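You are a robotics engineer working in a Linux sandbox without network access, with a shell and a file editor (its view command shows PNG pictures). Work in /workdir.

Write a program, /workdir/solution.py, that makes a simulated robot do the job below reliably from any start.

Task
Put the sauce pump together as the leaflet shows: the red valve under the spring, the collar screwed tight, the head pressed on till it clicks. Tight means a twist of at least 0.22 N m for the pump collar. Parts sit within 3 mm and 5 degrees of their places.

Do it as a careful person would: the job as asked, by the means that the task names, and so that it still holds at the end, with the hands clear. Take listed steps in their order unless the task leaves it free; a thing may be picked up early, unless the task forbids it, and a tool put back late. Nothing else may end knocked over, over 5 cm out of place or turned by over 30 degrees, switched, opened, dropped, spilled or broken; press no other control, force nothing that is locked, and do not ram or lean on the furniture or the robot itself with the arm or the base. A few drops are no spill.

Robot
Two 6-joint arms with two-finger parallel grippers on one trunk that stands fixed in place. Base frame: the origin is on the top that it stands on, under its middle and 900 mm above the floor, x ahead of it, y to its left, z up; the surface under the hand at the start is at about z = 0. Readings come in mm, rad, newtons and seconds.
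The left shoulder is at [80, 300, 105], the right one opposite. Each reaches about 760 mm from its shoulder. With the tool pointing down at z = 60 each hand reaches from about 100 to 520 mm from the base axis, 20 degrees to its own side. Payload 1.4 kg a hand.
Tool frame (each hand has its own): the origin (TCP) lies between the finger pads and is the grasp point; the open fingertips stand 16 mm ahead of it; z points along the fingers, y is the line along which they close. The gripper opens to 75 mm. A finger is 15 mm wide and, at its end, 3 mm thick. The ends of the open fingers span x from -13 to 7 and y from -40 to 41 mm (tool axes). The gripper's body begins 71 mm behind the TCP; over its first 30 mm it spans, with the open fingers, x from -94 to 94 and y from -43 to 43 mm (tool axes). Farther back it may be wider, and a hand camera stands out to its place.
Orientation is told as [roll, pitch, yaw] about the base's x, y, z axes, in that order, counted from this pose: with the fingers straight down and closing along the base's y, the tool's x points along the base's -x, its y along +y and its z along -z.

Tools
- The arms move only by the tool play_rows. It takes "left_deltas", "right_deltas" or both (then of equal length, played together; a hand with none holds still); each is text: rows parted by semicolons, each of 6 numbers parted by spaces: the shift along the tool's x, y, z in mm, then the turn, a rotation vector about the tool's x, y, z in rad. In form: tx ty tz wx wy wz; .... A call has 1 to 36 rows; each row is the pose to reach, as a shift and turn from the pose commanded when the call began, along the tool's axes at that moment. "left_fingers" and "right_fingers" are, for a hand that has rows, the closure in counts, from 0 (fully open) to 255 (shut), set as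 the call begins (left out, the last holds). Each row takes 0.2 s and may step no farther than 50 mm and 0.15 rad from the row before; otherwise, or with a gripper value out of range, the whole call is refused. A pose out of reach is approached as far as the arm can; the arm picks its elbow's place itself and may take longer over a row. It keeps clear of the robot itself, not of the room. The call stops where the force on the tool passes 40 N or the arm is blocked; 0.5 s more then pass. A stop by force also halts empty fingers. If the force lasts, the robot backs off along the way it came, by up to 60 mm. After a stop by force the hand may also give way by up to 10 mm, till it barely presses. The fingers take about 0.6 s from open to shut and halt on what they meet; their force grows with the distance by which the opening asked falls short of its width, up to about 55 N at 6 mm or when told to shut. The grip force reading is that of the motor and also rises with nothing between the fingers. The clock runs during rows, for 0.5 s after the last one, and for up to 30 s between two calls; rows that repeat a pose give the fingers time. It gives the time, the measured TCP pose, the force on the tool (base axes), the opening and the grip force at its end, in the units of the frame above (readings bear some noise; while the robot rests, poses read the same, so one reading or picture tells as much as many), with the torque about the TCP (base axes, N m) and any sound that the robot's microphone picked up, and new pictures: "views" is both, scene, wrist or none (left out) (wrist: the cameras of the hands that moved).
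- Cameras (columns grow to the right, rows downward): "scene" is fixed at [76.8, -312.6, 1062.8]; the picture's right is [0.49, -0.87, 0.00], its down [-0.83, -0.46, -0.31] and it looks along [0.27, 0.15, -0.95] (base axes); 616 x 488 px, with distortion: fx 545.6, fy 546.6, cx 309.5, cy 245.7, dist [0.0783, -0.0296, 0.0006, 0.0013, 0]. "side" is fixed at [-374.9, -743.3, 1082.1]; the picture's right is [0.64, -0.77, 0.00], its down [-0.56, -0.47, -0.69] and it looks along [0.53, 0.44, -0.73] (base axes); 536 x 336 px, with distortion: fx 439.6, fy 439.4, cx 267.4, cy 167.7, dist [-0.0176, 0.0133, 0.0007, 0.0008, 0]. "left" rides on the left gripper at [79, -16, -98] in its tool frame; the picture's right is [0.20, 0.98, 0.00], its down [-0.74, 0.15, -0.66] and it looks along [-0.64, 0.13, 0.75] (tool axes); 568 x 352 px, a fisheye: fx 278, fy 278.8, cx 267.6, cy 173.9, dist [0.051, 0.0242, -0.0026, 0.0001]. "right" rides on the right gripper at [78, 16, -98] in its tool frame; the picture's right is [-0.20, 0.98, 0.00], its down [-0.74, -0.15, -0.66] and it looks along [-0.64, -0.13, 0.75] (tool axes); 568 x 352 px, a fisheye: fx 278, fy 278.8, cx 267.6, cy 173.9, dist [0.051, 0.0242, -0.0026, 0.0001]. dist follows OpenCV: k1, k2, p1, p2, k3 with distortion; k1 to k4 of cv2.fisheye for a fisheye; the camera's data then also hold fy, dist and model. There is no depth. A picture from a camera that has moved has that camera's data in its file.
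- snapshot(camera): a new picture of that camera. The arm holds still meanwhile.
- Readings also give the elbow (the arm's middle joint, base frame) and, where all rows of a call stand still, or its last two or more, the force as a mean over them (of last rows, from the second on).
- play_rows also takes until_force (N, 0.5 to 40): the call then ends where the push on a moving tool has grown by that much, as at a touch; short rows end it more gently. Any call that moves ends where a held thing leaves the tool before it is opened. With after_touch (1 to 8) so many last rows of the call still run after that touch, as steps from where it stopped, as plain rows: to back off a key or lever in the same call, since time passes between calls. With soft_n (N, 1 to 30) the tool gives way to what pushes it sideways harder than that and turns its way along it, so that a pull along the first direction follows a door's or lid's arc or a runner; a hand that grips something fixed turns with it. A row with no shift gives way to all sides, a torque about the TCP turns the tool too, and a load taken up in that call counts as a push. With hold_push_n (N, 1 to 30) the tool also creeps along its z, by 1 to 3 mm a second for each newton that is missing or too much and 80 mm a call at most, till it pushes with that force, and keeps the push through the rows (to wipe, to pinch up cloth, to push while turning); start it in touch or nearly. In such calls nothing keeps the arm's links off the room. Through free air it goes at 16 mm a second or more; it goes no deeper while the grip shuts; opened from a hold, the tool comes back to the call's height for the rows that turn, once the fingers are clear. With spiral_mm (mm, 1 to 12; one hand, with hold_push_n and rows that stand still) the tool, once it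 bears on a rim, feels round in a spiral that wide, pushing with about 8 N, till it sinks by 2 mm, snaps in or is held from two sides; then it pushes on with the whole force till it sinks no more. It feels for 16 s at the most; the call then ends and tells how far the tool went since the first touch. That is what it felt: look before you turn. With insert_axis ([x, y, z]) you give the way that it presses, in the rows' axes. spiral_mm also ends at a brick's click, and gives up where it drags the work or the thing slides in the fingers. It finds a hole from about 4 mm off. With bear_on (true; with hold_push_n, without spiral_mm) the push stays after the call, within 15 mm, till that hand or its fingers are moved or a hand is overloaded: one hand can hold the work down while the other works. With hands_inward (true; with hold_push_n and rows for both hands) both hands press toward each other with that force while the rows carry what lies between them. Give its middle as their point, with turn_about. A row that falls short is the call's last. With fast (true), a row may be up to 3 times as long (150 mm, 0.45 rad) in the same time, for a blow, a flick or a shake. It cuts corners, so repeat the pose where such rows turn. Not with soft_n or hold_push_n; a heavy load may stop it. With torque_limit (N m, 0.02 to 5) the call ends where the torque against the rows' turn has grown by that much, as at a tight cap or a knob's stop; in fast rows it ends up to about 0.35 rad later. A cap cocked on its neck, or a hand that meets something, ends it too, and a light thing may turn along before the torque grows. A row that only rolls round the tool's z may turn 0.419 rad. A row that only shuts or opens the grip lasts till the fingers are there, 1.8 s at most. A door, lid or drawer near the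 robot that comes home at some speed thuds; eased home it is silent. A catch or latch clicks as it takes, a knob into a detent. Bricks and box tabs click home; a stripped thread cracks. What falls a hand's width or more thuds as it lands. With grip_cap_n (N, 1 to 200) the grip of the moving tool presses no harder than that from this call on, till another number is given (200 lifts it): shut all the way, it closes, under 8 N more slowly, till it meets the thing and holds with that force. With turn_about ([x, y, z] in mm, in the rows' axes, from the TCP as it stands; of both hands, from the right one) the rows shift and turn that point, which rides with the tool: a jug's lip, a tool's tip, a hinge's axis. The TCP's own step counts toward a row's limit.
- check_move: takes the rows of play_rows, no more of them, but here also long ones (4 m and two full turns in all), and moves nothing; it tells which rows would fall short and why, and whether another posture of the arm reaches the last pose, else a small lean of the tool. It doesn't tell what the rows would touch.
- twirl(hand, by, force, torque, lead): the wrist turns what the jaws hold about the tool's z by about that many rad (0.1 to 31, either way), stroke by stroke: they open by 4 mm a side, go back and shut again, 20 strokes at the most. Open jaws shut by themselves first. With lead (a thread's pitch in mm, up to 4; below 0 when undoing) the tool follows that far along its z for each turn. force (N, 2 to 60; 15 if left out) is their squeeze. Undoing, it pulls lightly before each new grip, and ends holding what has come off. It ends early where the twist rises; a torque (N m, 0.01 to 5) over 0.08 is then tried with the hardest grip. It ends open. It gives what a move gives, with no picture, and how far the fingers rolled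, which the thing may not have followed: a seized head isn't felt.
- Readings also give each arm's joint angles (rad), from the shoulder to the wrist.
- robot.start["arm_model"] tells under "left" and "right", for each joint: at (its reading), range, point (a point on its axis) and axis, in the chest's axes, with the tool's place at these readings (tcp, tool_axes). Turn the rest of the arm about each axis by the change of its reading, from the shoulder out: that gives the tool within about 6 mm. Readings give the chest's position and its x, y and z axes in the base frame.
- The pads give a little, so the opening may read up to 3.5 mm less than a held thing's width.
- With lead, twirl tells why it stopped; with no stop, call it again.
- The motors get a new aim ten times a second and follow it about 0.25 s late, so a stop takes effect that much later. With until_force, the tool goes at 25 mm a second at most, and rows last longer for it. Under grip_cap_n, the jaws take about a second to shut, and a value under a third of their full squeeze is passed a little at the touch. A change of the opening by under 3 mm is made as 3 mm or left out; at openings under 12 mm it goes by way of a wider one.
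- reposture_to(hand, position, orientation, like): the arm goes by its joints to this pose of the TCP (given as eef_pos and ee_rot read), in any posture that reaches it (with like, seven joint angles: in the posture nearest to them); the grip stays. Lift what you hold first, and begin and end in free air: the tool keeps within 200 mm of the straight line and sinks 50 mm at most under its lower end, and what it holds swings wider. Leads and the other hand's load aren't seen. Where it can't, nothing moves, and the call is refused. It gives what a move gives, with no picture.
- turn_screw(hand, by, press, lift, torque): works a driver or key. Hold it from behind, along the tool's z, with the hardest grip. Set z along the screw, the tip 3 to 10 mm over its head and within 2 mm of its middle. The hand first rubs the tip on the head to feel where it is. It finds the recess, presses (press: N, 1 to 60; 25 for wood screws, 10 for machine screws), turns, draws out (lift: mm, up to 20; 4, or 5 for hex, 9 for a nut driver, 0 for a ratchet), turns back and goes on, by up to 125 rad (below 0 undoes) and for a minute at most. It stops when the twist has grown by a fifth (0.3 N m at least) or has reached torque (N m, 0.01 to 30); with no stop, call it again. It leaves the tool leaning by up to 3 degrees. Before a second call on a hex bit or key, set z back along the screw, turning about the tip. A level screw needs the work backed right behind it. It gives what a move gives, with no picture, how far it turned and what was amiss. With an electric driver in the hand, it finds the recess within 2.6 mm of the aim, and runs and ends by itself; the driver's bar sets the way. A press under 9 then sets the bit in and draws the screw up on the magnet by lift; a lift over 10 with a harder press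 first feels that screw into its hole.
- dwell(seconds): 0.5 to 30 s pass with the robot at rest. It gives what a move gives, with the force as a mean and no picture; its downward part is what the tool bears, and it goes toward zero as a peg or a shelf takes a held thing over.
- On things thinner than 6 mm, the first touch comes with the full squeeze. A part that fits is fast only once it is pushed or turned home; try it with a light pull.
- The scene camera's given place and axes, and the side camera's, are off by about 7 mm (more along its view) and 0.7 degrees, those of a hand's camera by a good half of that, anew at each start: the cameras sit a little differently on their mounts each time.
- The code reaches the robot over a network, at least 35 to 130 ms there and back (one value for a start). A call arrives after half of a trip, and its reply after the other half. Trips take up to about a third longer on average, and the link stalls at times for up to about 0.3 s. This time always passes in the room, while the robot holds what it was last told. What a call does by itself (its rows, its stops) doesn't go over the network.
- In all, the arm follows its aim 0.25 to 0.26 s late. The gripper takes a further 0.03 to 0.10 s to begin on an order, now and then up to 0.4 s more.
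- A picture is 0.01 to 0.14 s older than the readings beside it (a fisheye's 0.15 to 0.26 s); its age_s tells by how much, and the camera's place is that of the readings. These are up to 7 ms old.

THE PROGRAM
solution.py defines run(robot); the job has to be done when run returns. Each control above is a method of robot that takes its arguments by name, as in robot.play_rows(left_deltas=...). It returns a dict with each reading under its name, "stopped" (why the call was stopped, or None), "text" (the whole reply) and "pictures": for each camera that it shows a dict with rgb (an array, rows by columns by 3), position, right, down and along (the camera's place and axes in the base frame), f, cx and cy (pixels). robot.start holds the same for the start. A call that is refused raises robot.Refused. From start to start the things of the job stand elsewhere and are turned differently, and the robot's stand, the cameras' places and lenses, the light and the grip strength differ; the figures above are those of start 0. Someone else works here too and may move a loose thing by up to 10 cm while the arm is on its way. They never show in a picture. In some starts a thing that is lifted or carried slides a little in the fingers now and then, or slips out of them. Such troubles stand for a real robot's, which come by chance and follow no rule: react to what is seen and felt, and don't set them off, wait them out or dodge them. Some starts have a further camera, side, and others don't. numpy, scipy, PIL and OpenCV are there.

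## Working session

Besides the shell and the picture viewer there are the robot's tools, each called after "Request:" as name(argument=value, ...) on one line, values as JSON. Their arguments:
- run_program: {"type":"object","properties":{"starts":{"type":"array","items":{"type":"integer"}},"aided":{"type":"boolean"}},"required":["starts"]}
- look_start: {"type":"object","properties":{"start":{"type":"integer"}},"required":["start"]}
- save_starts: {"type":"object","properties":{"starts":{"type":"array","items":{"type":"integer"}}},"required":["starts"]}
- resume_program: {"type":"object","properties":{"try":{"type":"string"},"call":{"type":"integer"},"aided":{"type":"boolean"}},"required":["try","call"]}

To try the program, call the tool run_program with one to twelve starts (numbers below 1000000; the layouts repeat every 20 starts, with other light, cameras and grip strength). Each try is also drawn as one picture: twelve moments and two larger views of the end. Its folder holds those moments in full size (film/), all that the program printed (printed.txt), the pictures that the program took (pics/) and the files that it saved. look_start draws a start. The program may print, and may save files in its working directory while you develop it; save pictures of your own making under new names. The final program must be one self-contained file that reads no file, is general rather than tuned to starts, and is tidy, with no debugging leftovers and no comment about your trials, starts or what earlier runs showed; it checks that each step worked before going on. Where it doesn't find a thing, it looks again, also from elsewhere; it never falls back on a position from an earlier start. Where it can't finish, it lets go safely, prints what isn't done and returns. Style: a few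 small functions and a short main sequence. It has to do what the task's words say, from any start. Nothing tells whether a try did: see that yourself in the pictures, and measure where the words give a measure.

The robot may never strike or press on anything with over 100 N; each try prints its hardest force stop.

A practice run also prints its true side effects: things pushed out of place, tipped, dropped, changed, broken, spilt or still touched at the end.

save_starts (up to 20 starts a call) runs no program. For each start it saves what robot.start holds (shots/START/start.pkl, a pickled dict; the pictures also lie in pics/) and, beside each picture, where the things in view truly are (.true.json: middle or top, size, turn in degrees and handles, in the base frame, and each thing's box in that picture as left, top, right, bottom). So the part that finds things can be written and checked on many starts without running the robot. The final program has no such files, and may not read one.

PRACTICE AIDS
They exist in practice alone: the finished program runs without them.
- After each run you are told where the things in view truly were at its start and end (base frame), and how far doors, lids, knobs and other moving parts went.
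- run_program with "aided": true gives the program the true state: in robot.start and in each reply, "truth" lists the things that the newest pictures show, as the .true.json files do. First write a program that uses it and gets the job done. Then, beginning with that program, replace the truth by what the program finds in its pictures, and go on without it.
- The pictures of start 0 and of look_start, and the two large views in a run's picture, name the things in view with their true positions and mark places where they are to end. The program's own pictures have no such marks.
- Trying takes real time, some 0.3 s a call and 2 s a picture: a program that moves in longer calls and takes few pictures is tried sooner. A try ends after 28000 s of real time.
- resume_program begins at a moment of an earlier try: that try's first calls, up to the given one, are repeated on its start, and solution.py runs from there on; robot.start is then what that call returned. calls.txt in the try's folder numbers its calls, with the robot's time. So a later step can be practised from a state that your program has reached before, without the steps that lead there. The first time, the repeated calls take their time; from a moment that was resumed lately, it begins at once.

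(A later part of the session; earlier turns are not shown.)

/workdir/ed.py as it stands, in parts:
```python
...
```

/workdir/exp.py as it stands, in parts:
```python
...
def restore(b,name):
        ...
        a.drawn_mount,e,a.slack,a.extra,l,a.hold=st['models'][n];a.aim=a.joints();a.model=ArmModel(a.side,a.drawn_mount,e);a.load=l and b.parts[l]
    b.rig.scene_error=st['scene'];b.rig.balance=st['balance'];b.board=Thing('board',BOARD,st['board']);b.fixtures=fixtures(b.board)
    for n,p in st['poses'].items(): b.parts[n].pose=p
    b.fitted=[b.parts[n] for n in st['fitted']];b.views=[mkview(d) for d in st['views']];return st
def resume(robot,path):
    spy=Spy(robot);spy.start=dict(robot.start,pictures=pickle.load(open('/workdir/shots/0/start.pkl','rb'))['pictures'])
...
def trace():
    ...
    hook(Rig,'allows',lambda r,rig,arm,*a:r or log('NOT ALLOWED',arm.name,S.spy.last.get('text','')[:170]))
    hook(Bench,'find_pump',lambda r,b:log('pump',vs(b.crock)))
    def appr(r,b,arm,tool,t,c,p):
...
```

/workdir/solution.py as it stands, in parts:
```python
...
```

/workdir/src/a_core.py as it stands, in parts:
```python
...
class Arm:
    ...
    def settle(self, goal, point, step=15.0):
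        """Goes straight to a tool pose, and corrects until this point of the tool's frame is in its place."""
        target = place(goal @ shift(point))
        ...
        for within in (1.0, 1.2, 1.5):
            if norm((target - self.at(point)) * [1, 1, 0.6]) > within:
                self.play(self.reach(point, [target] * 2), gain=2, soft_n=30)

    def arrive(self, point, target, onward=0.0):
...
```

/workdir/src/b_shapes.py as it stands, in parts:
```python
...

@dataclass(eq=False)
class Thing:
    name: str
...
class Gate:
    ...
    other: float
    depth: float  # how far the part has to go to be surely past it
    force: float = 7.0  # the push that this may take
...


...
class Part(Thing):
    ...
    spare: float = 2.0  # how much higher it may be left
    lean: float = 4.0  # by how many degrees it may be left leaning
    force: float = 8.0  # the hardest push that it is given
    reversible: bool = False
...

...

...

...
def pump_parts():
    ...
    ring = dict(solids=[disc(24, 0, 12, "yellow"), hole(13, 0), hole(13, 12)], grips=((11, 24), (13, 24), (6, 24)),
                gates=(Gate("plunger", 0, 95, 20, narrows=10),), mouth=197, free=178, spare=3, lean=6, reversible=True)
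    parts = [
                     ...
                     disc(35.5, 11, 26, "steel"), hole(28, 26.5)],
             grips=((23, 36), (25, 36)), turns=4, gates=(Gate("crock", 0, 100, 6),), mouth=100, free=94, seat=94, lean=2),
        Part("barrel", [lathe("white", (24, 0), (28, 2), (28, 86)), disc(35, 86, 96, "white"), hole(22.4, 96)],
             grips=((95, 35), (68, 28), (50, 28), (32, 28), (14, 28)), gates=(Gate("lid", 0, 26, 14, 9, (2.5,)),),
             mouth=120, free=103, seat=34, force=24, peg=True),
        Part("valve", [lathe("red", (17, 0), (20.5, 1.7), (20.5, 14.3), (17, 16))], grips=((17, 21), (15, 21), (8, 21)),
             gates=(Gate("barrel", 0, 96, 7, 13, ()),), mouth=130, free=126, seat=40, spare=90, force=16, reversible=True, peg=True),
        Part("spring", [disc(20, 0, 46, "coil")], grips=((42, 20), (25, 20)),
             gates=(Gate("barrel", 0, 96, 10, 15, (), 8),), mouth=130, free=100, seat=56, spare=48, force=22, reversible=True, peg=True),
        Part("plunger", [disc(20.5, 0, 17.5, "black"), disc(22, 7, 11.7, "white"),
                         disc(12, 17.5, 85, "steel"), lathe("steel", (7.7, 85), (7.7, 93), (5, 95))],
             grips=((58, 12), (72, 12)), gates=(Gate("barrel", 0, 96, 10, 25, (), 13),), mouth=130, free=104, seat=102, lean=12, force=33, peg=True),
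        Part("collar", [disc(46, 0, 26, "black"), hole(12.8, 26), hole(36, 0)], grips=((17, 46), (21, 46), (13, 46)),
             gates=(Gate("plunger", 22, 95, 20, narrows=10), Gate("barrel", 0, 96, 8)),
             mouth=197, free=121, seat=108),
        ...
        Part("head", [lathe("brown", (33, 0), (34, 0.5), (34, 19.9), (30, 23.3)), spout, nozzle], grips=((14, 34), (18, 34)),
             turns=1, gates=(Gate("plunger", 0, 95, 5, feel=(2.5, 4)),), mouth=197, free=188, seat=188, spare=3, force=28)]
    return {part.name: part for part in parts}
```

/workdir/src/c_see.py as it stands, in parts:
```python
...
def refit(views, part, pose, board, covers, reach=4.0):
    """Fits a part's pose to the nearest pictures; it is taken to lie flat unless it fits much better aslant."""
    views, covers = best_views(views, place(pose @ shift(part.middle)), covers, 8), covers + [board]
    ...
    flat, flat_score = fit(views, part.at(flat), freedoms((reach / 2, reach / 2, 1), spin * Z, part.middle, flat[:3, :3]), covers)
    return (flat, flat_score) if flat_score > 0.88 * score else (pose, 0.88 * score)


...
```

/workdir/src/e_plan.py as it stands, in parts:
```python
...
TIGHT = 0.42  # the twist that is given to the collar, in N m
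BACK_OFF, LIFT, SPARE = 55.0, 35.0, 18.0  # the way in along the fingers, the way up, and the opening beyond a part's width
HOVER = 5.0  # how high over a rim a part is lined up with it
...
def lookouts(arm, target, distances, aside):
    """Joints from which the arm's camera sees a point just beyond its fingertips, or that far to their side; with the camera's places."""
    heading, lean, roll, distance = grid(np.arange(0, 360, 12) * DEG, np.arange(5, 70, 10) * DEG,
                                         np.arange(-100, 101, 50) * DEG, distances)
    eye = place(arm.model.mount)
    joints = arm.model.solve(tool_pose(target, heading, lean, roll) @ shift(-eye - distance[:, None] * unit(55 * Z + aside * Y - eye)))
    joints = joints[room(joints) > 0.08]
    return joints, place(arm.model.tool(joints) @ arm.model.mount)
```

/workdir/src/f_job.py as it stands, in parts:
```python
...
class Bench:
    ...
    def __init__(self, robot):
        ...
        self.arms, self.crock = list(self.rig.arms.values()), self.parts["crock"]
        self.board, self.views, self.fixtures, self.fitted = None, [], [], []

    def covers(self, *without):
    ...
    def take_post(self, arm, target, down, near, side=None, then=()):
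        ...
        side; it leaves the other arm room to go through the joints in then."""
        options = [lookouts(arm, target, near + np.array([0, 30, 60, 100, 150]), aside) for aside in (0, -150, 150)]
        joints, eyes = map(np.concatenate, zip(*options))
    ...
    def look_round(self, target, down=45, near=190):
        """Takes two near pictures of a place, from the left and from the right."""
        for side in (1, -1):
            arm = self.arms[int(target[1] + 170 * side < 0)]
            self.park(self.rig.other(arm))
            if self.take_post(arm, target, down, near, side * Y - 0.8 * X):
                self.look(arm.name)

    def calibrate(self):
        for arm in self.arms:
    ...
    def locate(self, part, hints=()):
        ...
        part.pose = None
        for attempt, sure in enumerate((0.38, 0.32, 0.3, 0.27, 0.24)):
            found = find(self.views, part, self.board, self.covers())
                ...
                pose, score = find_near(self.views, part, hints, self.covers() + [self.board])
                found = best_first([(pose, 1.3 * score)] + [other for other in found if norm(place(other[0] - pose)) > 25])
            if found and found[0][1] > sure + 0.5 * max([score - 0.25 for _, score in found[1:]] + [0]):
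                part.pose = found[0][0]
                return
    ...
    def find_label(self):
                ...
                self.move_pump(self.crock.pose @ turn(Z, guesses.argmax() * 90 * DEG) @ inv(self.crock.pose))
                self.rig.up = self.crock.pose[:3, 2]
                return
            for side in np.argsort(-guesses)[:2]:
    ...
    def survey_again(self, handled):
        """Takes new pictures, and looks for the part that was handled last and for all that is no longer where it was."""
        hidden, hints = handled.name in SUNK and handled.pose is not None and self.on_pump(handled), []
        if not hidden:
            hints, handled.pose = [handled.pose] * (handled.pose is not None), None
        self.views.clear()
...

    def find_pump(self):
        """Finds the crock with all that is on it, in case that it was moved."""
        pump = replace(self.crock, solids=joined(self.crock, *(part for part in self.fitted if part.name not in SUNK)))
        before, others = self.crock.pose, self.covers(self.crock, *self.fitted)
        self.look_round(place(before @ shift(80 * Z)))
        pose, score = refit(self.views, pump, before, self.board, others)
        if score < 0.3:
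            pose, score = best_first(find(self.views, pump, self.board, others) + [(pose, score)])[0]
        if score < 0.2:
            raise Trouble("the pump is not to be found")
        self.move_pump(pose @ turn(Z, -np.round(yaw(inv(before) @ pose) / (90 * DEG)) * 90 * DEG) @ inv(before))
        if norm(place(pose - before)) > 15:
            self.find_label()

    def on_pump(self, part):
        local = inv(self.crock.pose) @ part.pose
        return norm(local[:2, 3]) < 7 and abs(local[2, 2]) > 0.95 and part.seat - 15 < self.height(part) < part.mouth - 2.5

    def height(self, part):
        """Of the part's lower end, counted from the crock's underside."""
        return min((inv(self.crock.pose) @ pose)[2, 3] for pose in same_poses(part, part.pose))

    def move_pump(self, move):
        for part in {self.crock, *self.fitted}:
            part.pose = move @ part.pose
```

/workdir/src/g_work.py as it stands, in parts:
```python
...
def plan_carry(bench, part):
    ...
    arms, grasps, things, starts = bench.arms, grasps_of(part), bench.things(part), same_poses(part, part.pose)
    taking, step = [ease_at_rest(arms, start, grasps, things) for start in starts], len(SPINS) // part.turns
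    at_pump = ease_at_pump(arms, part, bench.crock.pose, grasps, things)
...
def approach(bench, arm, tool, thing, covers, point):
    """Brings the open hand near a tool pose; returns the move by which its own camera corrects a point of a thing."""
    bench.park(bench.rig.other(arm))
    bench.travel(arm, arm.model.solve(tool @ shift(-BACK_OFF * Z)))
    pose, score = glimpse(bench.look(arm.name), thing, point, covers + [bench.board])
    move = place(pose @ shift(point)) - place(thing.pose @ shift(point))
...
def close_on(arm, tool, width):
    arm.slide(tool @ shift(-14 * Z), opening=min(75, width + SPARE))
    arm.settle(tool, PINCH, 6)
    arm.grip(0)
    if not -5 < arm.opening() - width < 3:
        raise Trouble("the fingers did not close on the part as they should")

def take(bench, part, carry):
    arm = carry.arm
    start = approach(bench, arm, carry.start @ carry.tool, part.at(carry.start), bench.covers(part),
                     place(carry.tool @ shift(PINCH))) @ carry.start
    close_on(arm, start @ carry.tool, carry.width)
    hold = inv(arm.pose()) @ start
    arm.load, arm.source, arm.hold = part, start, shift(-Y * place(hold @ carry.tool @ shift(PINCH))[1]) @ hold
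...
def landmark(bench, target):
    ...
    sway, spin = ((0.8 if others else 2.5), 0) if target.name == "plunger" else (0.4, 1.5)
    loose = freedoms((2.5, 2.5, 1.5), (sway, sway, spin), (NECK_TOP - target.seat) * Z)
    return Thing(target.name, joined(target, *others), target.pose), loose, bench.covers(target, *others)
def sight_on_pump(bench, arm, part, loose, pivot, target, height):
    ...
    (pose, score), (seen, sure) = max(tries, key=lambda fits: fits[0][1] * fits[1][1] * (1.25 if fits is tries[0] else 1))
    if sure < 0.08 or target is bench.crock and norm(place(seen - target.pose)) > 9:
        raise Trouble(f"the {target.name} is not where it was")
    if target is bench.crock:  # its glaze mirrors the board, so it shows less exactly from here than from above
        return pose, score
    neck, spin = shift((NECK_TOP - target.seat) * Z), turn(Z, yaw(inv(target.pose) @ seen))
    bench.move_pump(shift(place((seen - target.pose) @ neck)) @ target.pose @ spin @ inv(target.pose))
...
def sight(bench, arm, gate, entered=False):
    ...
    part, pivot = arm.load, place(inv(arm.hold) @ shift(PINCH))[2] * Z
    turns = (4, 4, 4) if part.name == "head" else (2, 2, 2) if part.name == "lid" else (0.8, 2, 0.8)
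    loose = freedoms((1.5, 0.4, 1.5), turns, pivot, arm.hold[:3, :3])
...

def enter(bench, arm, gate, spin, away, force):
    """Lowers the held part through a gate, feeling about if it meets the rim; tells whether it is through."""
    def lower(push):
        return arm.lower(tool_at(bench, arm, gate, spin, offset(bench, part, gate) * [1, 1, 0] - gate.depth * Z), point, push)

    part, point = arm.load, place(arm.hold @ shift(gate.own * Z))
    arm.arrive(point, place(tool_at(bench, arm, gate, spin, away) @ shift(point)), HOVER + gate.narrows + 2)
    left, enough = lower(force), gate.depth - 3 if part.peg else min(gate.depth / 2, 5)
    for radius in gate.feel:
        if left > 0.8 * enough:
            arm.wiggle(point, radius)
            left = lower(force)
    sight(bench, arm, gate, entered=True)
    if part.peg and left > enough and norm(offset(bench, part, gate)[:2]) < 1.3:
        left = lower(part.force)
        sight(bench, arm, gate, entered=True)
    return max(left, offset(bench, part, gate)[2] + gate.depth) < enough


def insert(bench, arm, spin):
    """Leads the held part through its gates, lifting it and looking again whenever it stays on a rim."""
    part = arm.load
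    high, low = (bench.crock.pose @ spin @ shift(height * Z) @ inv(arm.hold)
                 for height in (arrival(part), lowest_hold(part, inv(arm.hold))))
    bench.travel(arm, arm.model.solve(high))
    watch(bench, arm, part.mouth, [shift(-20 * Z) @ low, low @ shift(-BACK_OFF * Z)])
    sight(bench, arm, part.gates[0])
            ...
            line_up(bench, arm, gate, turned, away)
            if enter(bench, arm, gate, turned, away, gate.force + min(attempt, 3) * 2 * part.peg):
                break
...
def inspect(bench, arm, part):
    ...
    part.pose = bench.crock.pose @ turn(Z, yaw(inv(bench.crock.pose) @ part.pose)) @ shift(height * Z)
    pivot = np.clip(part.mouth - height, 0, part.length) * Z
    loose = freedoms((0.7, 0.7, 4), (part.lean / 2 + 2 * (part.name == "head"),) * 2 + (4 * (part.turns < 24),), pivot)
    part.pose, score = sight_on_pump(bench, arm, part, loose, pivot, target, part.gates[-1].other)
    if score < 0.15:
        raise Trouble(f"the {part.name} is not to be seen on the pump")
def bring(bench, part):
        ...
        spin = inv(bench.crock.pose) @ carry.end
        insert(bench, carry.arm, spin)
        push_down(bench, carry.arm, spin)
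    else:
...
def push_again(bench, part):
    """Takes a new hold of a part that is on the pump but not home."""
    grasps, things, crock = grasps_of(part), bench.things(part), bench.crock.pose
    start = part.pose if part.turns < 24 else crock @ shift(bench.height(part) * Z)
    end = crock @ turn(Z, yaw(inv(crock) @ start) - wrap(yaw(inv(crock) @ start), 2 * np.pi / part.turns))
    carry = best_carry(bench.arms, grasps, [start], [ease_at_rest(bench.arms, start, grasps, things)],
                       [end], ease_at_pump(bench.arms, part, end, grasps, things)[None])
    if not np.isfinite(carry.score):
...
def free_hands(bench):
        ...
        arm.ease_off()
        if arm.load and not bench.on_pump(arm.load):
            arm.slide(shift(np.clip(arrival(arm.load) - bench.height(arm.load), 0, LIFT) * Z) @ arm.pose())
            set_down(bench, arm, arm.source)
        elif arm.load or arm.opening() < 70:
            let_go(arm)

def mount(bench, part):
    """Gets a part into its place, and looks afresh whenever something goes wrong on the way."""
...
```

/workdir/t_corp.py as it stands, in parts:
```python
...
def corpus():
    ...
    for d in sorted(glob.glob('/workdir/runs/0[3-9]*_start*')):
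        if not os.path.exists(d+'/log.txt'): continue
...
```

```bash
cd /workdir && cat > p1.py <<'E'
from ed import *
edit('src/a_core.py',
('''            if norm((target - self.at(point)) * [1, 1, 0.6]) > within:
                self.play(self.reach(point, [target] * 2), gain=2, soft_n=30)
''','''            if norm((target - self.at(point)) * [1, 1, 0.6]) > within and norm(self.reading("ft_force")) < 11:
                self.play(self.reach(point, [target] * 2), gain=2, soft_n=30)
        return norm(target - self.at(point))
'''),
('''"""Goes straight to a tool pose, and corrects until this point of the tool's frame is in its place."""''',
 '''"""Goes straight to a tool pose, and corrects until this point of the tool's frame is in its place or something
        is in the way. Returns how far off it stays."""'''))
cut('src/b_shapes.py','    depth: float  # how far','@dataclass(eq=False)\nclass Part','''    depth: float  # how far the part is led in
    inside: float  # how far it has to go to be surely past the rim
    force: float = 7.0  # the push that this may take
    feel: tuple = (3.5, 5)  # how widely to feel about for the opening
    catch: float = 0.0  # how far off the middle it may be for a harder push to be of use
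    blocked: float = 0.0  # how far the part that went in before may still stick out there
    narrows: float = 0.0  # how much lower the way is narrowest


''')
edit('src/b_shapes.py',
('''    lean: float = 4.0  # by how many degrees it may be left leaning
''','''    sway: float = 1.5  # by about how many degrees it can lean there
    lean: float = 4.0  # by how many degrees it may be left leaning
'''),
('Gate("plunger", 0, 95, 20, narrows=10),), mouth','Gate("plunger", 0, 95, 20, 15, narrows=10),), mouth'),
('Gate("crock", 0, 100, 6),), mouth=100, free=94, seat=94, lean=2)','Gate("crock", 0, 100, 6, 3),),\n             mouth=100, free=94, seat=94, spare=3.3, lean=1.9)'),
('Gate("lid", 0, 26, 14, 9, (2.5,)),),\n             mouth=120, free=103, seat=34,','Gate("lid", 0, 26, 14, 3, 9, (2.5,), 2.2),),\n             mouth=120, free=103, seat=34, sway=0.4,'),
('Gate("barrel", 0, 96, 7, 13, ()),), mouth=130','Gate("barrel", 0, 96, 7, 1.5, 13, (), 2.2),),\n             mouth=130'),
('Gate("barrel", 0, 96, 10, 15, (), 8),), mouth=130, free=100, seat=56, spare=48, force=22','Gate("barrel", 0, 96, 10, 3, 15, (), 1.3, 10),),\n             mouth=130, free=100, seat=56, spare=48, force=29'),
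('Gate("barrel", 0, 96, 10, 25, (), 13),), mouth=130, free=104, seat=102, lean=12','Gate("barrel", 0, 96, 10, 3, 25, (), 1.3, 13),),\n             mouth=130, free=104, seat=102, sway=5, lean=12'),
('Gate("plunger", 22, 95, 20, narrows=10), Gate("barrel", 0, 96, 8))','Gate("plunger", 22, 95, 20, 15, narrows=10), Gate("barrel", 0, 96, 8, 4))'),
('Gate("plunger", 0, 95, 5, feel=(2.5, 4)),), mouth=197, free=188, seat=188, spare=3,','Gate("plunger", 0, 95, 9, 4, 15, (2.5, 4), 2.2),),\n             mouth=197, free=188, seat=188, spare=3, sway=7, lean=3,'))
edit('src/c_see.py',
('''    """Fits a part's pose to the nearest pictures; it is taken to lie flat unless it fits much better aslant."""''',
 '''    """Fits a part's pose to the nearest pictures. It is taken to lie flat unless it fits better aslant: a little
    better where it reaches over the board's rim, or else much better."""'''),
('''    return (flat, flat_score) if flat_score > 0.88 * score else (pose, 0.88 * score)
''','''    rim = board.distance(apply(pose, np.vstack([solid.corners for solid in part.solids])) * [1, 1, 0] + 6 * Z)
    score *= 0.9 if rim.min() < 3 and rim.max() > -3 else 0.75
    return (flat, flat_score) if flat_score > score else (pose, score)
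'''))
edit('src/e_plan.py',
('55.0, 35.0, 18.0','55.0, 35.0, 15.0'),
('''    """Joints from which the arm's camera sees a point just beyond its fingertips, or that far to their side; with the camera's places."""''',
 '''    """Joints from which the arm's camera sees a point just beyond its fingertips, or that far to the picture's side;
    with the camera's places."""'''),
('''    eye = place(arm.model.mount)
    joints = arm.model.solve(tool_pose(target, heading, lean, roll) @ shift(-eye - distance[:, None] * unit(55 * Z + aside * Y - eye)))
''','''    seen = apply(arm.model.mount, distance[:, None] * unit([aside, -0.24, 1]))
    joints = arm.model.solve(tool_pose(target, heading, lean, roll) @ shift(-seen))
'''))
edit('src/f_job.py',
('for aside in (0, -150, 150)]','for aside in (0, -0.7, 0.75)]'),
('''        self.board, self.views, self.fixtures, self.fitted = None, [], [], []
''','''        self.board, self.floor, self.views, self.fixtures, self.fitted = None, None, [], [], []
        self.random, self.whim = np.random.default_rng(0), 0  # a liking for other grasps, after one has failed
'''),
('enumerate((0.38, 0.32, 0.3, 0.27, 0.24))','enumerate((0.38, 0.29, 0.24, 0.2, 0.17))'),
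('''                found = best_first([(pose, 1.3 * score)] + [other for other in found if norm(place(other[0] - pose)) > 25])
            if found and found[0][1] > sure + 0.5 * max([score - 0.25 for _, score in found[1:]] + [0]):
''','''                found = best_first(found + [(pose, 1.3 * score)])
            rivals = [score - 0.25 for pose, score in found if norm(place(pose - found[0][0])) > 30]
            if found and found[0][1] > sure + 0.5 * max(rivals + [0]):
'''),
('''                self.rig.up = self.crock.pose[:3, 2]
''','''                self.rig.up, self.floor = self.crock.pose[:3, 2], self.crock.pose[2, 3]
'''),
('part.mouth - 2.5','part.mouth - 1'),
('''    def move_pump(self, move):''','''    def seat(self, parts):
        for part in parts:
            part.pose = self.crock.pose @ shift(part.seat * Z)

    def move_pump(self, move):'''),
('''        """Takes two near pictures of a place, from the left and from the right."""
        for side in (1, -1):
''','''        """Takes two near pictures of a place, from the left and from the right."""
        views = []
        for side in (1, -1):
'''),
('''            if self.take_post(arm, target, down, near, side * Y - 0.8 * X):
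                self.look(arm.name)
''','''            if self.take_post(arm, target, down, near, side * Y - 0.8 * X):
                views.append(self.look(arm.name))
        return views
'''))
cut('src/f_job.py','    def find_pump(self):','    def on_pump','''    def find_pump(self):
        """Finds the crock with all that is on it, in case that it was moved."""
        pump = replace(self.crock, solids=joined(self.crock, *(part for part in self.fitted if part.name not in SUNK)))
        before, others = self.crock.pose, self.covers(self.crock, *self.fitted)
        pose, score = refit(self.views, pump, before, self.board, others)
        pose, score = best_first(find(self.views, pump, self.board, others) + [(pose, 1.2 * score)])[0]
        if norm(place(pose - before)) > 20 and score > 0.15:
            self.move_pump(pose @ inv(before))
            self.find_label()
            self.seat(self.fitted)
        self.find_lid()

    def find_lid(self):
        """Brings the pump's pose up to date by its lid. Returns how that lies, and where the crock truly stands under it."""
        lid, others = self.parts["lid"], self.covers(self.crock, *self.fitted)
        top = Thing("lid", joined(*(part for part in self.fitted if part.name not in SUNK)), lid.pose)
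        views = self.look_round(place(lid.pose), 30, 210)
        if len(views) < 2:
            raise Trouble("the hands cannot look at the pump")
        top.pose, _ = fit(views, top, freedoms((5, 5, 3), (1, 1, 3)), others + [self.crock])
        crock = self.crock.at(shift((self.floor - self.crock.pose[2, 3]) * Z) @ self.crock.pose)
        crock.pose, _ = fit(views, crock, freedoms((6, 6, 0), (0, 0, 4)), others + [top])
        looses = [freedoms((1.5, 1.5, 1.5), (2, 2, 1.5)), freedoms((2, 2, 0), (0, 0, 1.5))]
        (pose, score), (stand, _) = fit_pair(views, [top, crock], looses, [10 * Z, 80 * Z], others)
        if score < 0.2:
            raise Trouble("the pump is not where it was")
        self.move_pump(shift(place(pose - lid.pose)) @ lid.pose @ turn(Z, yaw(inv(lid.pose) @ pose)) @ inv(lid.pose))
        return pose, stand

''')
edit('src/g_work.py',
('''taking, step = [ease_at_rest(arms, start, grasps, things) for start in starts], len(SPINS) // part.turns''',
 '''taking, step = [ease_at_rest(arms, start, grasps, things) + bench.whim for start in starts], len(SPINS) // part.turns'''),
('''    arm.settle(tool, PINCH, 6)
    arm.grip(0)
''','''    if arm.settle(tool, PINCH, 6) > 6:
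        raise Trouble("something is in the fingers' way")
    arm.grip(0)
'''),
('''    loose = freedoms((2.5, 2.5, 1.5), (sway, sway, spin), (NECK_TOP - target.seat) * Z)''',
 '''    loose = freedoms((2.5, 2.5, 0.3 if target.name == "crock" else 1.5), (sway, sway, spin), (NECK_TOP - target.seat) * Z)'''),
('''    if sure < 0.08 or target is bench.crock and norm(place(seen - target.pose)) > 9:
        raise Trouble(f"the {target.name} is not where it was")
    if target is bench.crock:  # its glaze mirrors the board, so it shows less exactly from here than from above
        return pose, score
''','''    if sure < 0.08 or target is bench.crock and norm(place(seen - target.pose)) > 9:
        raise Trouble(f"the {target.name} is not where it was")
'''),
('(4, 4, 4) if part.name == "head"','(7, 7, 7) if part.name == "head"'),
('''    pivot = np.clip(part.mouth - height, 0, part.length) * Z
    loose = freedoms((0.7, 0.7, 4), (part.lean / 2 + 2 * (part.name == "head"),) * 2 + (4 * (part.turns < 24),), pivot)
    part.pose, score = sight_on_pump(bench, arm, part, loose, pivot, target, part.gates[-1].other)
''','''    loose = freedoms((0.7, 0.7, 4), (part.sway, part.sway, part.sway * (part.turns < 24)), part.middle)
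    part.pose, score = sight_on_pump(bench, arm, part, loose, min(part.mouth - height, part.length) * Z, target, part.gates[-1].other)
'''),
('''        insert(bench, carry.arm, spin)
''','''        bench.travel(carry.arm, carry.arm.model.solve(carry.end @ shift(arrival(part) * Z) @ inv(carry.arm.hold)))
        insert(bench, carry.arm, spin)
'''),
('''    high, low = (bench.crock.pose @ spin @ shift(height * Z) @ inv(arm.hold)
                 for height in (arrival(part), lowest_hold(part, inv(arm.hold))))
    bench.travel(arm, arm.model.solve(high))
''','''    low = bench.crock.pose @ spin @ shift(lowest_hold(part, inv(arm.hold)) * Z) @ inv(arm.hold)
'''),
('gate.force + min(attempt, 3) * 2 * part.peg','gate.force + min(attempt, 3) * 2 * (gate.catch > 0)'),
('''    grasps, things, crock = grasps_of(part), bench.things(part), bench.crock.pose
''','''    sleeves = [bench.parts[name] for name in ("barrel", "collar") if part.name == "lid" and bench.parts[name] in bench.fitted]
    grasps, things, crock = grasps_of(part), bench.things(part, *sleeves), bench.crock.pose
'''),
('''[ease_at_rest(bench.arms, start, grasps, things)],
''','''[ease_at_rest(bench.arms, start, grasps, things) + bench.whim],
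'''),
('''    take(bench, part, carry)
    push_down(bench, carry.arm, inv(crock) @ end)
''','''    take(bench, part, carry)
    if part.name == "lid":
        carry.arm.slide(shift(8 * bench.rig.up) @ carry.arm.pose())
        insert(bench, carry.arm, inv(crock) @ end)
    push_down(bench, carry.arm, inv(crock) @ end)
'''),
('''            set_down(bench, arm, arm.source)
''','''            bench.park(bench.rig.other(arm))
            set_down(bench, arm, arm.source)
'''))
cut('src/g_work.py','def enter(','def insert(','''def enter(bench, arm, gate, spin, away, force):
    """Lowers the held part through a gate, feeling about if it meets the rim; tells whether it is through."""
    def lower(push):
        goal = tool_at(bench, arm, gate, spin, offset(bench, part, gate) * [1, 1, 0] - gate.depth * Z)
        return gate.depth - arm.lower(goal, point, push)

    def is_in(felt):
        sight(bench, arm, gate, entered=True)
        return bench.rig.snaps > snaps or min(felt, -offset(bench, part, gate)[2]) > gate.inside

    part, point, snaps = arm.load, place(arm.hold @ shift(gate.own * Z)), bench.rig.snaps
    arm.arrive(point, place(tool_at(bench, arm, gate, spin, away) @ shift(point)), HOVER + gate.narrows + 2)
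    sunk = lower(force)
    for radius in gate.feel:
        if sunk < gate.inside + 0.6 and bench.rig.snaps == snaps:
            arm.wiggle(point, radius)
            sunk = lower(force)
    return is_in(sunk) or norm(offset(bench, part, gate)[:2]) < gate.catch and is_in(lower(part.force))


''')
cut('src/g_work.py','def mount(',None,'''def advance(bench, part):
    """Does what is next needed to get a part into its place; tells whether it is there now."""
    tight = part.name != "collar"
    if not bench.on_pump(part):
        bring(bench, part)
    elif part.name == "barrel":
        press(bench, part)
    elif part.name == "collar" and bench.height(part) < part.free:
        inspect(bench, screw_tight(bench, part), part)
        tight = True
    elif not is_home(bench, part):
        push_again(bench, part)
    if not (bench.on_pump(part) and is_home(bench, part) and tight):
        return False
    bench.fitted.append(part)
    bench.seat(bench.fitted[:-1] if part.name in SUNK else bench.fitted)
    return True


def keep_seated(bench, lid):
    """Sets the lid back if it has left its seat, as it lifts with whatever sticks in it; tells whether it was there."""
    pose, stand = bench.find_lid()
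    local = inv(stand) @ pose
    if local[2, 3] < lid.seat + lid.spare and tilt(local) < lid.lean * DEG:
        return True
    if bench.parts["collar"] in bench.fitted:
        lid.grips = ((31, 46), (27, 46))
        grasps_of.cache_clear()
    lid.pose, bench.crock.pose = pose, stand
    try:
        push_again(bench, lid)
    finally:
        bench.seat(bench.fitted)
    return False


def persist(bench, step, part):
    """Repeats a step until it tells that the part is in its place, and looks afresh whenever something goes wrong."""
    troubled, bench.whim = False, 0
    for _ in range(12):
        try:
            if troubled:
                free_hands(bench)
                bench.survey_again(part)
            troubled = False
            if step(bench, part):
                return
        except Trouble as trouble:
            print(f"Looking again, as {trouble}.")
            troubled, bench.whim = True, bench.random.normal(0, 2, (2, len(SPINS), 1))
    raise Trouble(f"the {part.name} would not go into its place")


def mount(bench, part):
    persist(bench, advance, part)
    if part.name in ("plunger", "head"):
        persist(bench, keep_seated, bench.parts["lid"])
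''')
edit('src/f_job.py',
('''        hidden, hints = handled.name in SUNK and handled.pose is not None and self.on_pump(handled), []
        if not hidden:
''','''        hidden, hints = handled.name in SUNK and handled.pose is not None and self.on_pump(handled), []
        if not hidden and handled not in self.fitted:
'''))
E
PYTHONPATH=. python p1.py && python t_s.py eval '^04[25]' && INSP=1 python t_s.py eval '^04[25]'
```

```text
('barrel', 0, False) 84 xy med 1.8 p90 6.9 max 9.4 | z mean -1.9 sd 3.5 | tilt med 1.0 max 13.2 | trouble 0 wide 6 cpu 0.5
('barrel', 0, True) 26 xy med 3.2 p90 8.6 max 13.3 | z mean -2.7 sd 3.7 | tilt med 1.3 max 13.8 | trouble 0 wide 1 cpu 0.5
('collar', 0, False) 26 xy med 1.5 p90 4.7 max 13.8 | z mean -0.3 sd 1.8 | tilt med 0.6 max 2.5 | trouble 0 wide 26 cpu 0.8
('collar', 0, True) 10 xy med 2.1 p90 6.0 max 14.4 | z mean -0.4 sd 1.3 | tilt med 0.5 max 1.0 | trouble 0 wide 10 cpu 0.8
('collar', 1, False) 32 xy med 0.9 p90 1.6 max 16.1 | z mean 0.7 sd 0.9 | tilt med 1.1 max 1.9 | trouble 0 wide 0 cpu 0.5
('collar', 1, True) 10 xy med 1.2 p90 3.3 max 16.4 | z mean 0.5 sd 0.9 | tilt med 0.4 max 1.3 | trouble 0 wide 0 cpu 0.5
('first ring', 0, False) 44 xy med 1.8 p90 5.1 max 14.4 | z mean 0.5 sd 1.1 | tilt med 0.9 max 3.7 | trouble 0 wide 3 cpu 0.6
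('first ring', 0, True) 13 xy med 1.6 p90 4.3 max 15.5 | z mean 0.9 sd 1.4 | tilt med 1.1 max 2.7 | trouble 0 wide 1 cpu 0.6
('head', 0, False) 23 xy med 2.8 p90 9.2 max 13.5 | z mean -2.8 sd 7.1 | tilt med 1.2 max 5.3 | trouble 1 wide 2 cpu 0.8
('head', 0, True) 18 xy med 2.3 p90 6.2 max 9.2 | z mean -2.8 sd 6.5 | tilt med 0.9 max 2.2 | trouble 0 wide 2 cpu 0.8
('lid', 0, False) 67 xy med 2.6 p90 11.0 max 12.3 | z mean 1.0 sd 0.8 | tilt med 0.9 max 1.8 | trouble 0 wide 0 cpu 0.5
('lid', 0, True) 23 xy med 1.8 p90 11.0 max 11.0 | z mean 0.8 sd 0.8 | tilt med 0.8 max 1.5 | trouble 0 wide 0 cpu 0.5
('plunger', 0, False) 31 xy med 1.2 p90 2.0 max 13.8 | z mean 1.1 sd 1.8 | tilt med 0.6 max 1.7 | trouble 0 wide 9 cpu 0.7
('plunger', 0, True) 12 xy med 0.7 p90 1.2 max 14.0 | z mean 1.1 sd 2.1 | tilt med 0.4 max 1.9 | trouble 0 wide 12 cpu 1.0
('second ring', 0, False) 17 xy med 1.5 p90 15.0 max 16.5 | z mean -1.0 sd 2.4 | tilt med 0.8 max 2.4 | trouble 0 wide 0 cpu 0.7
('second ring', 0, True) 5 xy med 1.4 p90 10.5 max 16.5 | z mean -0.2 sd 1.3 | tilt med 0.3 max 1.2 | trouble 0 wide 1 cpu 0.7
('spring', 0, False) 52 xy med 1.0 p90 10.5 max 11.0 | z mean -0.0 sd 2.2 | tilt med 1.2 max 179.8 | trouble 0 wide 0 cpu 0.5
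('spring', 0, True) 22 xy med 1.0 p90 11.1 max 11.6 | z mean -0.6 sd 2.4 | tilt med 1.6 max 179.4 | trouble 0 wide 3 cpu 0.6
('valve', 0, False) 47 xy med 1.7 p90 8.0 max 8.5 | z mean -1.9 sd 3.1 | tilt med 0.6 max 1.9 | trouble 0 wide 0 cpu 0.5
('valve', 0, True) 19 xy med 1.5 p90 8.1 max 10.0 | z mean -2.5 sd 2.9 | tilt med 0.4 max 1.5 | trouble 0 wide 19 cpu 0.8
('barrel', None, False) 20 xy med 1.1 p90 1.6 max 7.6 | z mean 1.9 sd 7.8 | tilt med 0.2 max 2.8 | trouble 0 wide 4 cpu 0.5
('collar', None, False) 18 xy med 0.8 p90 6.0 max 16.8 | z mean -0.2 sd 1.5 | tilt med 0.4 max 3.6 | trouble 0 wide 0 cpu 0.5
('first ring', None, False) 7 xy med 1.3 p90 7.2 max 15.5 | z mean -0.3 sd 1.8 | tilt med 0.5 max 3.0 | trouble 0 wide 1 cpu 0.6
('head', None, False) 8 xy med 1.5 p90 8.5 max 8.5 | z mean -2.6 sd 4.6 | tilt med 1.2 max 3.1 | trouble 0 wide 0 cpu 0.7
('lid', None, False) 15 xy med 0.3 p90 5.8 max 9.5 | z mean 0.8 sd 0.6 | tilt med 0.6 max 0.7 | trouble 0 wide 0 cpu 0.5
('plunger', None, False) 9 xy med 0.8 p90 3.6 max 13.1 | z mean -0.4 sd 2.2 | tilt med 0.4 max 1.5 | trouble 0 wide 9 cpu 1.0
('second ring', None, False) 5 xy med 1.6 p90 6.3 max 9.4 | z mean 0.8 sd 1.5 | tilt med 0.6 max 1.8 | trouble 0 wide 1 cpu 0.7
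```

```bash
cd /workdir && cat > p1.py <<'E'
from ed import *
edit('src/g_work.py',
('True, bench.random.normal(0, 2, (2, len(SPINS), 1))','True, np.float32(bench.random.normal(0, 2, (2, len(SPINS), 1)))'),
('if arm.load and not bench.on_pump(arm.load):','if arm.load and not bench.on_pump(arm.load) and arm.load not in bench.fitted:'))
edit('exp.py',
("""    hook(Bench,'find_pump',""","""    def lid_(r,b):
        L=inv(r[1])@r[0];log('LID',scs(),place(L),'t%.1f y%.1f'%(tilt(L)/DEG,yaw(L)/DEG),rel(b.parts['lid']),'stand',vs(b.crock,r[1])[-42:]);V=b.views[-2:]
        cv2.imwrite('s%04d_LID.jpg'%S.spy.n,mont([overlay(v,[b.parts['lid'].at(r[0]),b.crock.at(r[1])],place(r[1]@shift(80*Z)),105,300) for v in V],2));dump(b,'k%04d.pkl'%S.spy.n,False,V=[slim(v) for v in V],pre=S.pre3,floor=b.floor)
    hook(Bench,'find_lid',lid_,lambda b:(setattr(S,'R',[]),setattr(S,'pre3',{n:q.pose for n,q in b.parts.items()})))
    hook(Bench,'find_pump',"""),
("""b.fixtures=fixtures(b.board)
    for n,p in st['poses'].items(): b.parts[n].pose=p
""","""b.fixtures=fixtures(b.board)
    for n,p in st['poses'].items(): b.parts[n].pose=p
    b.floor=st.get('floor') or b.crock.pose[2,3];b.rig.up=b.crock.pose[:3,2]
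"""))
E
PYTHONPATH=. python p1.py; cat > summ.py <<'E'
# python summ.py 045 : per part: seconds/sights/failed enters/wiggles/extra
import sys,glob,re
for d in sorted(glob.glob('runs/%s_*'%sys.argv[1])):
    T=open(d+'/log.txt').read();P=re.split(r'\n(?= *\d+ +MOUNT)',T);ts=[float(m) for m in re.findall(r'MOUNT.*? t (\d+)',T)]+[float(m) for m in re.findall(r'DONE t (\d+)',T)]
    out=['%s: sv %s'%(d[14:],int(ts[0]) if ts else '-')]
    for i,p in enumerate(P[1:]):
        n=re.search(r'MOUNT (.*?) cpu',p)[1].replace('first ring','r1').replace('second ring','r2')[:4];c=lambda w:len(re.findall(w,p))
        out.append('%s %s s%d'%(n,int(ts[i+1]-ts[i]) if i+1<len(ts) else '?',c(' sight '))+''.join(' %s%d'%(k,c(w)) for k,w in (('F','ENTER False'),('w','wiggle'),('D','SET_DOWN'),('P','PUSH_AGAIN'),('T','TROUBLE'),('X','STOP')) if c(w)))
    print(' | '.join(out))
    if len(sys.argv)>2:
        for l in T.split('\n'):
            if re.search('TROUBLE|OOPS|END|LID',l): print('    ',re.sub(' +',' ',l).replace('. ',' ').replace('[ ','[')[:330 if 'END' in l else 150])
E
python summ.py 045; sed -n '/MOUNT spring/,/MOUNT plunger/p' runs/045_start143/log.txt | grep -v arrive | sed 's/  */ /g' | cut -c1-150 | head -12
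```

```text
143: sv 131 | lid 146 s4 T1 | barr 122 s4 | valv 72 s6 | spri 160 s5 D1 X1 | plun 77 s4 | coll 311 s8 w1 X1 | r1 81 s4 | r2 86 s4 w1 | head 129 s7 w1 P1
144: sv 410 | lid 74 s4 | barr 213 s5 D1 | valv 67 s4 | spri 76 s5 | plun 83 s4 | coll 340 s12 F1 w2 X1 | r1 84 s4 w1 | r2 91 s4 w1 | head ? s10 F1 w4 D1 P1
146: sv 437 | lid 67 s4 | barr 149 s5 | valv ? s29 F8 D3 T4
147: sv 459 | lid 105 s3 w2 | barr 116 s4 | valv 54 s4 | spri 81 s6 F1 | plun 69 s3 | coll 308 s7 w1 X1 | r1 73 s4 w1 | r2 89 s5 w1 | head 210 s17 F1 w2 P2
148: sv 206 | lid 58 s4 | barr 262 s8 D1 | valv 75 s4 | spri 112 s12 F2 | plun 84 s4 | coll 305 s5 w1 X1 | r1 196 s4 w1 D1 | r2 ? s0 T3
149: sv 710 | lid 81 s6 | barr 169 s3 D1 | valv 56 s3 | spri 120 s5 P2 | plun 70 s5 | coll 438 s11 w2 T1 X2 | r1 ? s4
150: sv -
152: sv 188 | lid 572 s38 F8 w16 D1 P1 T1 | barr ? s5 T3
153: sv 207 | lid 66 s4 | barr 111 s5 | valv 59 s4 | spri 97 s9 F2 | plun 100 s9 F1 | coll 298 s7 w1 X1 | r1 116 s7 F1 w3 | r2 ? s0 D1 T4 X11
156: sv 446 | lid 76 s3 | barr 220 s4 w1 D1 | valv 78 s4 | spri 80 s4 | plun 96 s5 | coll 328 s7 w1 X1 | r1 166 s4 w1 D1 | r2 83 s4 | head ? s3 D1
 274 MOUNT spring cpu 79 t 471 mem 221
 274 BRING
 274 plan spring False right score 31.96 lean 55 h 25 end t0 [ 487. -329. 10.] t94 y-98 err [-3.3 -0.3 1.1] T t90 y-91
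 280 approach right spring 0.60 [1.3 2.1 0.5]
 283 closed 17.50 20.00
 284 SET_DOWN
 291 STOP stopped in row 2 (right hand): the force on the tool passed its limit at 42 N (the readings are from after the stop); the commanded pose is 
 294 lower f5 left 34.2 maxF 12 [-4.4 -0.5 11.9] off [-1.5 -1.3]
 297 NOT ALLOWED right right hand would fall short: row 20 (row 20: joint 6 at its end (1 is at the shoulder); short by 28.0 mm and 4.52 rad; another 
 298 NOT ALLOWED right right hand would fall short: row 20 (row 20: joint 6 at its end (1 is at the shoulder); short by 28.0 mm and 4.52 rad; another 
 299 NOT ALLOWED right right hand would fall short: row 20 (row 20: joint 6 at its end (1 is at the shoulder); short by 28.0 mm and 4.52 rad; another 
 300 NOT ALLOWED right right hand would fall short: row 19 (row 19: joint 6 at its end (1 is at the shoulder); short by 30.0 mm and 4.59 rad; another 
```

```bash
cd /workdir && cat t_p.py | head -30; (time python t_p.py "range(20,40)") 2>&1 | cut -c1-220 | tail -26
```

```text
# offline: find all parts in stored views of 20..39 (cached), then plan all carries
from t_col import *
from t_f import pick,err
from multiprocessing import Pool
ORDER=['crock','lid','barrel','collar','head','first ring','second ring','valve','spring']
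def bench_of(s):
    V,st=load(s);b=Bench(Fake(pickle.load(open('shots/%d/start.pkl'%(s%20),'rb'))));b.board=Thing('board',BOARD,st['board']);b.fixtures=fixtures(b.board)
    for n,a in b.rig.arms.items():
        m=st['models'][n];a.drawn_mount=m[0];a.model=ArmModel(a.side,m[0],m[1]);a.read_joints=parked(a)
    f='v/poses%d.pkl'%s
    if not os.path.exists(f):
        V=pick(V,s);b.parts['plunger'].pose=b.board.pose@shift(PLUNGER_SOCKET);sc={}
        for n in ORDER:
            r=find(V,b.parts[n],b.board,b.covers());b.parts[n].pose,sc[n]=r[0]
        pickle.dump(({n:p.pose for n,p in b.parts.items()},sc),open(f,'wb'))
    P,sc=pickle.load(open(f,'rb'))
    for n,p in P.items(): b.parts[n].pose=p
    g=gauge(st);bad=[]
    for n in ORDER:
        p=b.parts[n];e=min((err(p,p.pose,t,g) for t in(st['truth']['rings'] if 'ring' in n.split() else [tru(st,n)])),key=lambda e:norm(e[0]))
        if norm(e[0])>6 or abs(e[1])>8: bad.append('%s(%.2f) %.0fmm %.0fdeg'%(n,sc[n],norm(e[0]),e[1]))
    return b,bad
def one(s):
    b,bad=bench_of(s);out=[]
    for p in list(b.parts.values())[1:]:
        t0=time.process_time();txt=''
        try:
            for k in range(3):
                c,ok=plan_carry(b,p);txt+='%s%.0f/%.0f%s'%(c.arm.name[0],c.score,np.arccos(-c.tool[2,2])/DEG,'' if ok else '>%.0f>'%(tilt(c.end)/DEG))
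                if ok: break
21 lid r18/25; bar l13/45; val l14/35; spr l12/45; plu r18/25; col l17/45; fir r16/25; sec r15/55; hea r18/35 
20 lid r17/25; bar r15/25; val l14/35; spr r36/25>0>l14/35 (8s); plu r17/35; col r16/45; fir r15/35; sec r17/35; hea r38/15>0>l16/45 (16s) ['head(0.21) 35mm 0deg']
23 lid r18/25; bar r15/35; val l14/35; spr r23/65>90>l12/55; plu r18/25; col l17/45; fir r15/35; sec r18/35; hea r39/15>0>r18/35 (14s) 
24 lid r18/25; bar r25/105>90>l13/45 (15s); val l14/35; spr r35/25>0>l13/45 (7s); plu r18/35; col r17/45; fir r15/35; sec r18/35; hea r16/35 ['barrel(0.31) 10mm 1deg']
22 lid l18/25; bar l15/25; val l38/45>0>r18/45>90>r8/55 (66s); spr r30/25>0>r9/55 (11s); plu r18/25; col r17/45; fir r16/25; sec l29/115>90>r16/55 (26s); hea r18/35 
26 lid r18/25; bar r16/25; val l13/45; spr l13/45; plu r18/25; col r17/45; fir r16/25; sec r18/25; hea r18/35 
27 lid l18/25; bar l16/25; val l10/15; spr r12/25; plu r18/35; col r17/45; fir l12/45; sec r17/35; hea r39/15>0>l18/35 (18s) 
25 lid r18/25; bar r15/25; val r42/15>0>r20/45>90>l11/55 (48s); spr r34/15>0>l12/55; plu r18/25; col r17/45; fir r15/35; sec r18/35; hea r-89/65>30>r17/35 (17s) ['head(0.32) 3mm 9deg']
29 lid r18/25; bar r36/75>0>r16/25 (16s); val l14/35; spr l14/35; plu r18/25; col r17/45; fir r16/25; sec r32/55>30>r18/25 (25s); hea r39/25>0>r17/35 (21s) 
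28 lid r18/25; bar r-108/115>90>r12/55 (16s); val l13/45; spr r34/15>0>l13/55 (7s); plu r18/25; col r17/45; fir r36/25>0>r16/25 (27s); sec r27/105>90>l17/55 (21s); hea r39/25>0>r17/35 (18s) 
30 lid r18/25; bar r21/115>90>l13/55 (15s); val l14/25; spr l14/35; plu r18/35; col r17/45; fir r16/25; sec l16/45; hea r12/35 
31 lid l18/25; bar r16/25; val l14/35; spr r25/75>90>l12/55 (6s); plu r18/25; col l17/45; fir r16/25; sec r18/25; hea r39/15>0>r18/35 (17s) 
32 lid l16/25; bar r14/25; val l14/35; spr r22/75>90>l11/55 (6s); plu l15/45; col l16/45; fir l14/45; sec l16/45; hea r38/15>0>l16/45 (18s) 
34 lid r18/25; bar r15/35; val r33/15>0>l14/35 (21s); spr r36/15>0>l14/35; plu r18/25; col r17/45; fir r15/35; sec r14/55; hea r18/35 ['second ring(0.31) 4mm -8deg']
33 lid r17/25; bar l16/25; val l34/25>0>r13/15 (25s); spr r12/25; plu r18/25; col r17/45; fir l16/25; sec l-95/90>90>l17/55 (27s); hea r16/35 
35 lid l18/25; bar l15/25; val l35/15>0>r13/25 (23s); spr r13/25; plu l18/35; col l17/45; fir r15/35; sec r31/55>30>l17/35 (23s); hea r38/25>0>r18/35 (20s) 
36 lid r18/25; bar r23/105>90>r13/55 (13s); val l13/45; spr r-105/85>90>r32/55>0>l13/55 (10s); plu r18/25; col r17/45; fir r33/25>0>r16/25 (24s); sec r18/25; hea r18/45 ['spring(0.32) 212mm 89deg']
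38 lid l18/25; bar l15/25; val r15/25; spr r14/35; plu l18/25; col l17/45; fir l15/35; sec l18/35; hea r39/15>0>r18/35 (18s) 
37 lid l15/25; bar l14/25; val l35/25>0>l13/45>90>l6/55 (61s); spr r26/35>0>l5/55 (12s); plu l18/35; col l17/45; fir r15/35; sec r18/35; hea r18/35 
39 lid l17/25; bar l16/25; val l18/55>90>l7/55 (32s); spr l27/35>0>l6/55 (9s); plu l18/25; col r17/45; fir l15/25; sec l17/25; hea r17/45 

real	7m47.008s
user	15m23.806s
sys	0m3.435s
```

```bash
cd /workdir && cat > old/drive.py <<'E'
import sys;sys.path.insert(0,'/workdir')
from exp import *
def unseat(b):
    lid=b.parts['lid'];rng=np.random.default_rng(int(abs(b.crock.pose[0,3])*1000));a=rng.uniform(0,7);d=rng.uniform(4,11)*np.array([np.cos(a),np.sin(a),0]);y=rng.choice([0,4])*DEG
    if b.parts['collar'] in b.fitted: lid.grips=((31,46),(27,46));dev.grasps_of.cache_clear()
    def ins(b,arm,spin):
        goal=shift(d)@b.crock.pose@turn(Z,y)@shift(103*Z)@spin@inv(arm.hold);arm.slide(goal);arm.lower(shift(-9*Z)@goal,PINCH,5)
    keep=dev.insert,dev.push_down;dev.insert,dev.push_down=ins,lambda b,arm,s:dev.let_go(arm)
    try: dev.push_again(b,lid)
    finally: dev.insert,dev.push_down=keep
    b.move_pump(shift(d+3*Z));b.seat(b.fitted);b.rig.look('scene');log('UNSEATED LID',d,y/DEG,rel(lid))
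def run(robot):
    b=Bench(Spy(robot));trace();S.until=2100;S.most=4
    try:
        b.survey()
        for p in list(b.parts.values())[1:]: dev.mount(b,p)
        log('DONE t %.0f'%S.spy.t);verdict(b)
        if S.spy.t<1850: unseat(b);dev.persist(b,dev.keep_seated,b.parts['lid'])
        b.park(*b.arms)
    except BaseException: oops()
    verdict(b)
E
cp old/drive.py solution.py; cp -r src old/src046; python -c "import exp; exp.trace()"
```

```text
(no output)
```

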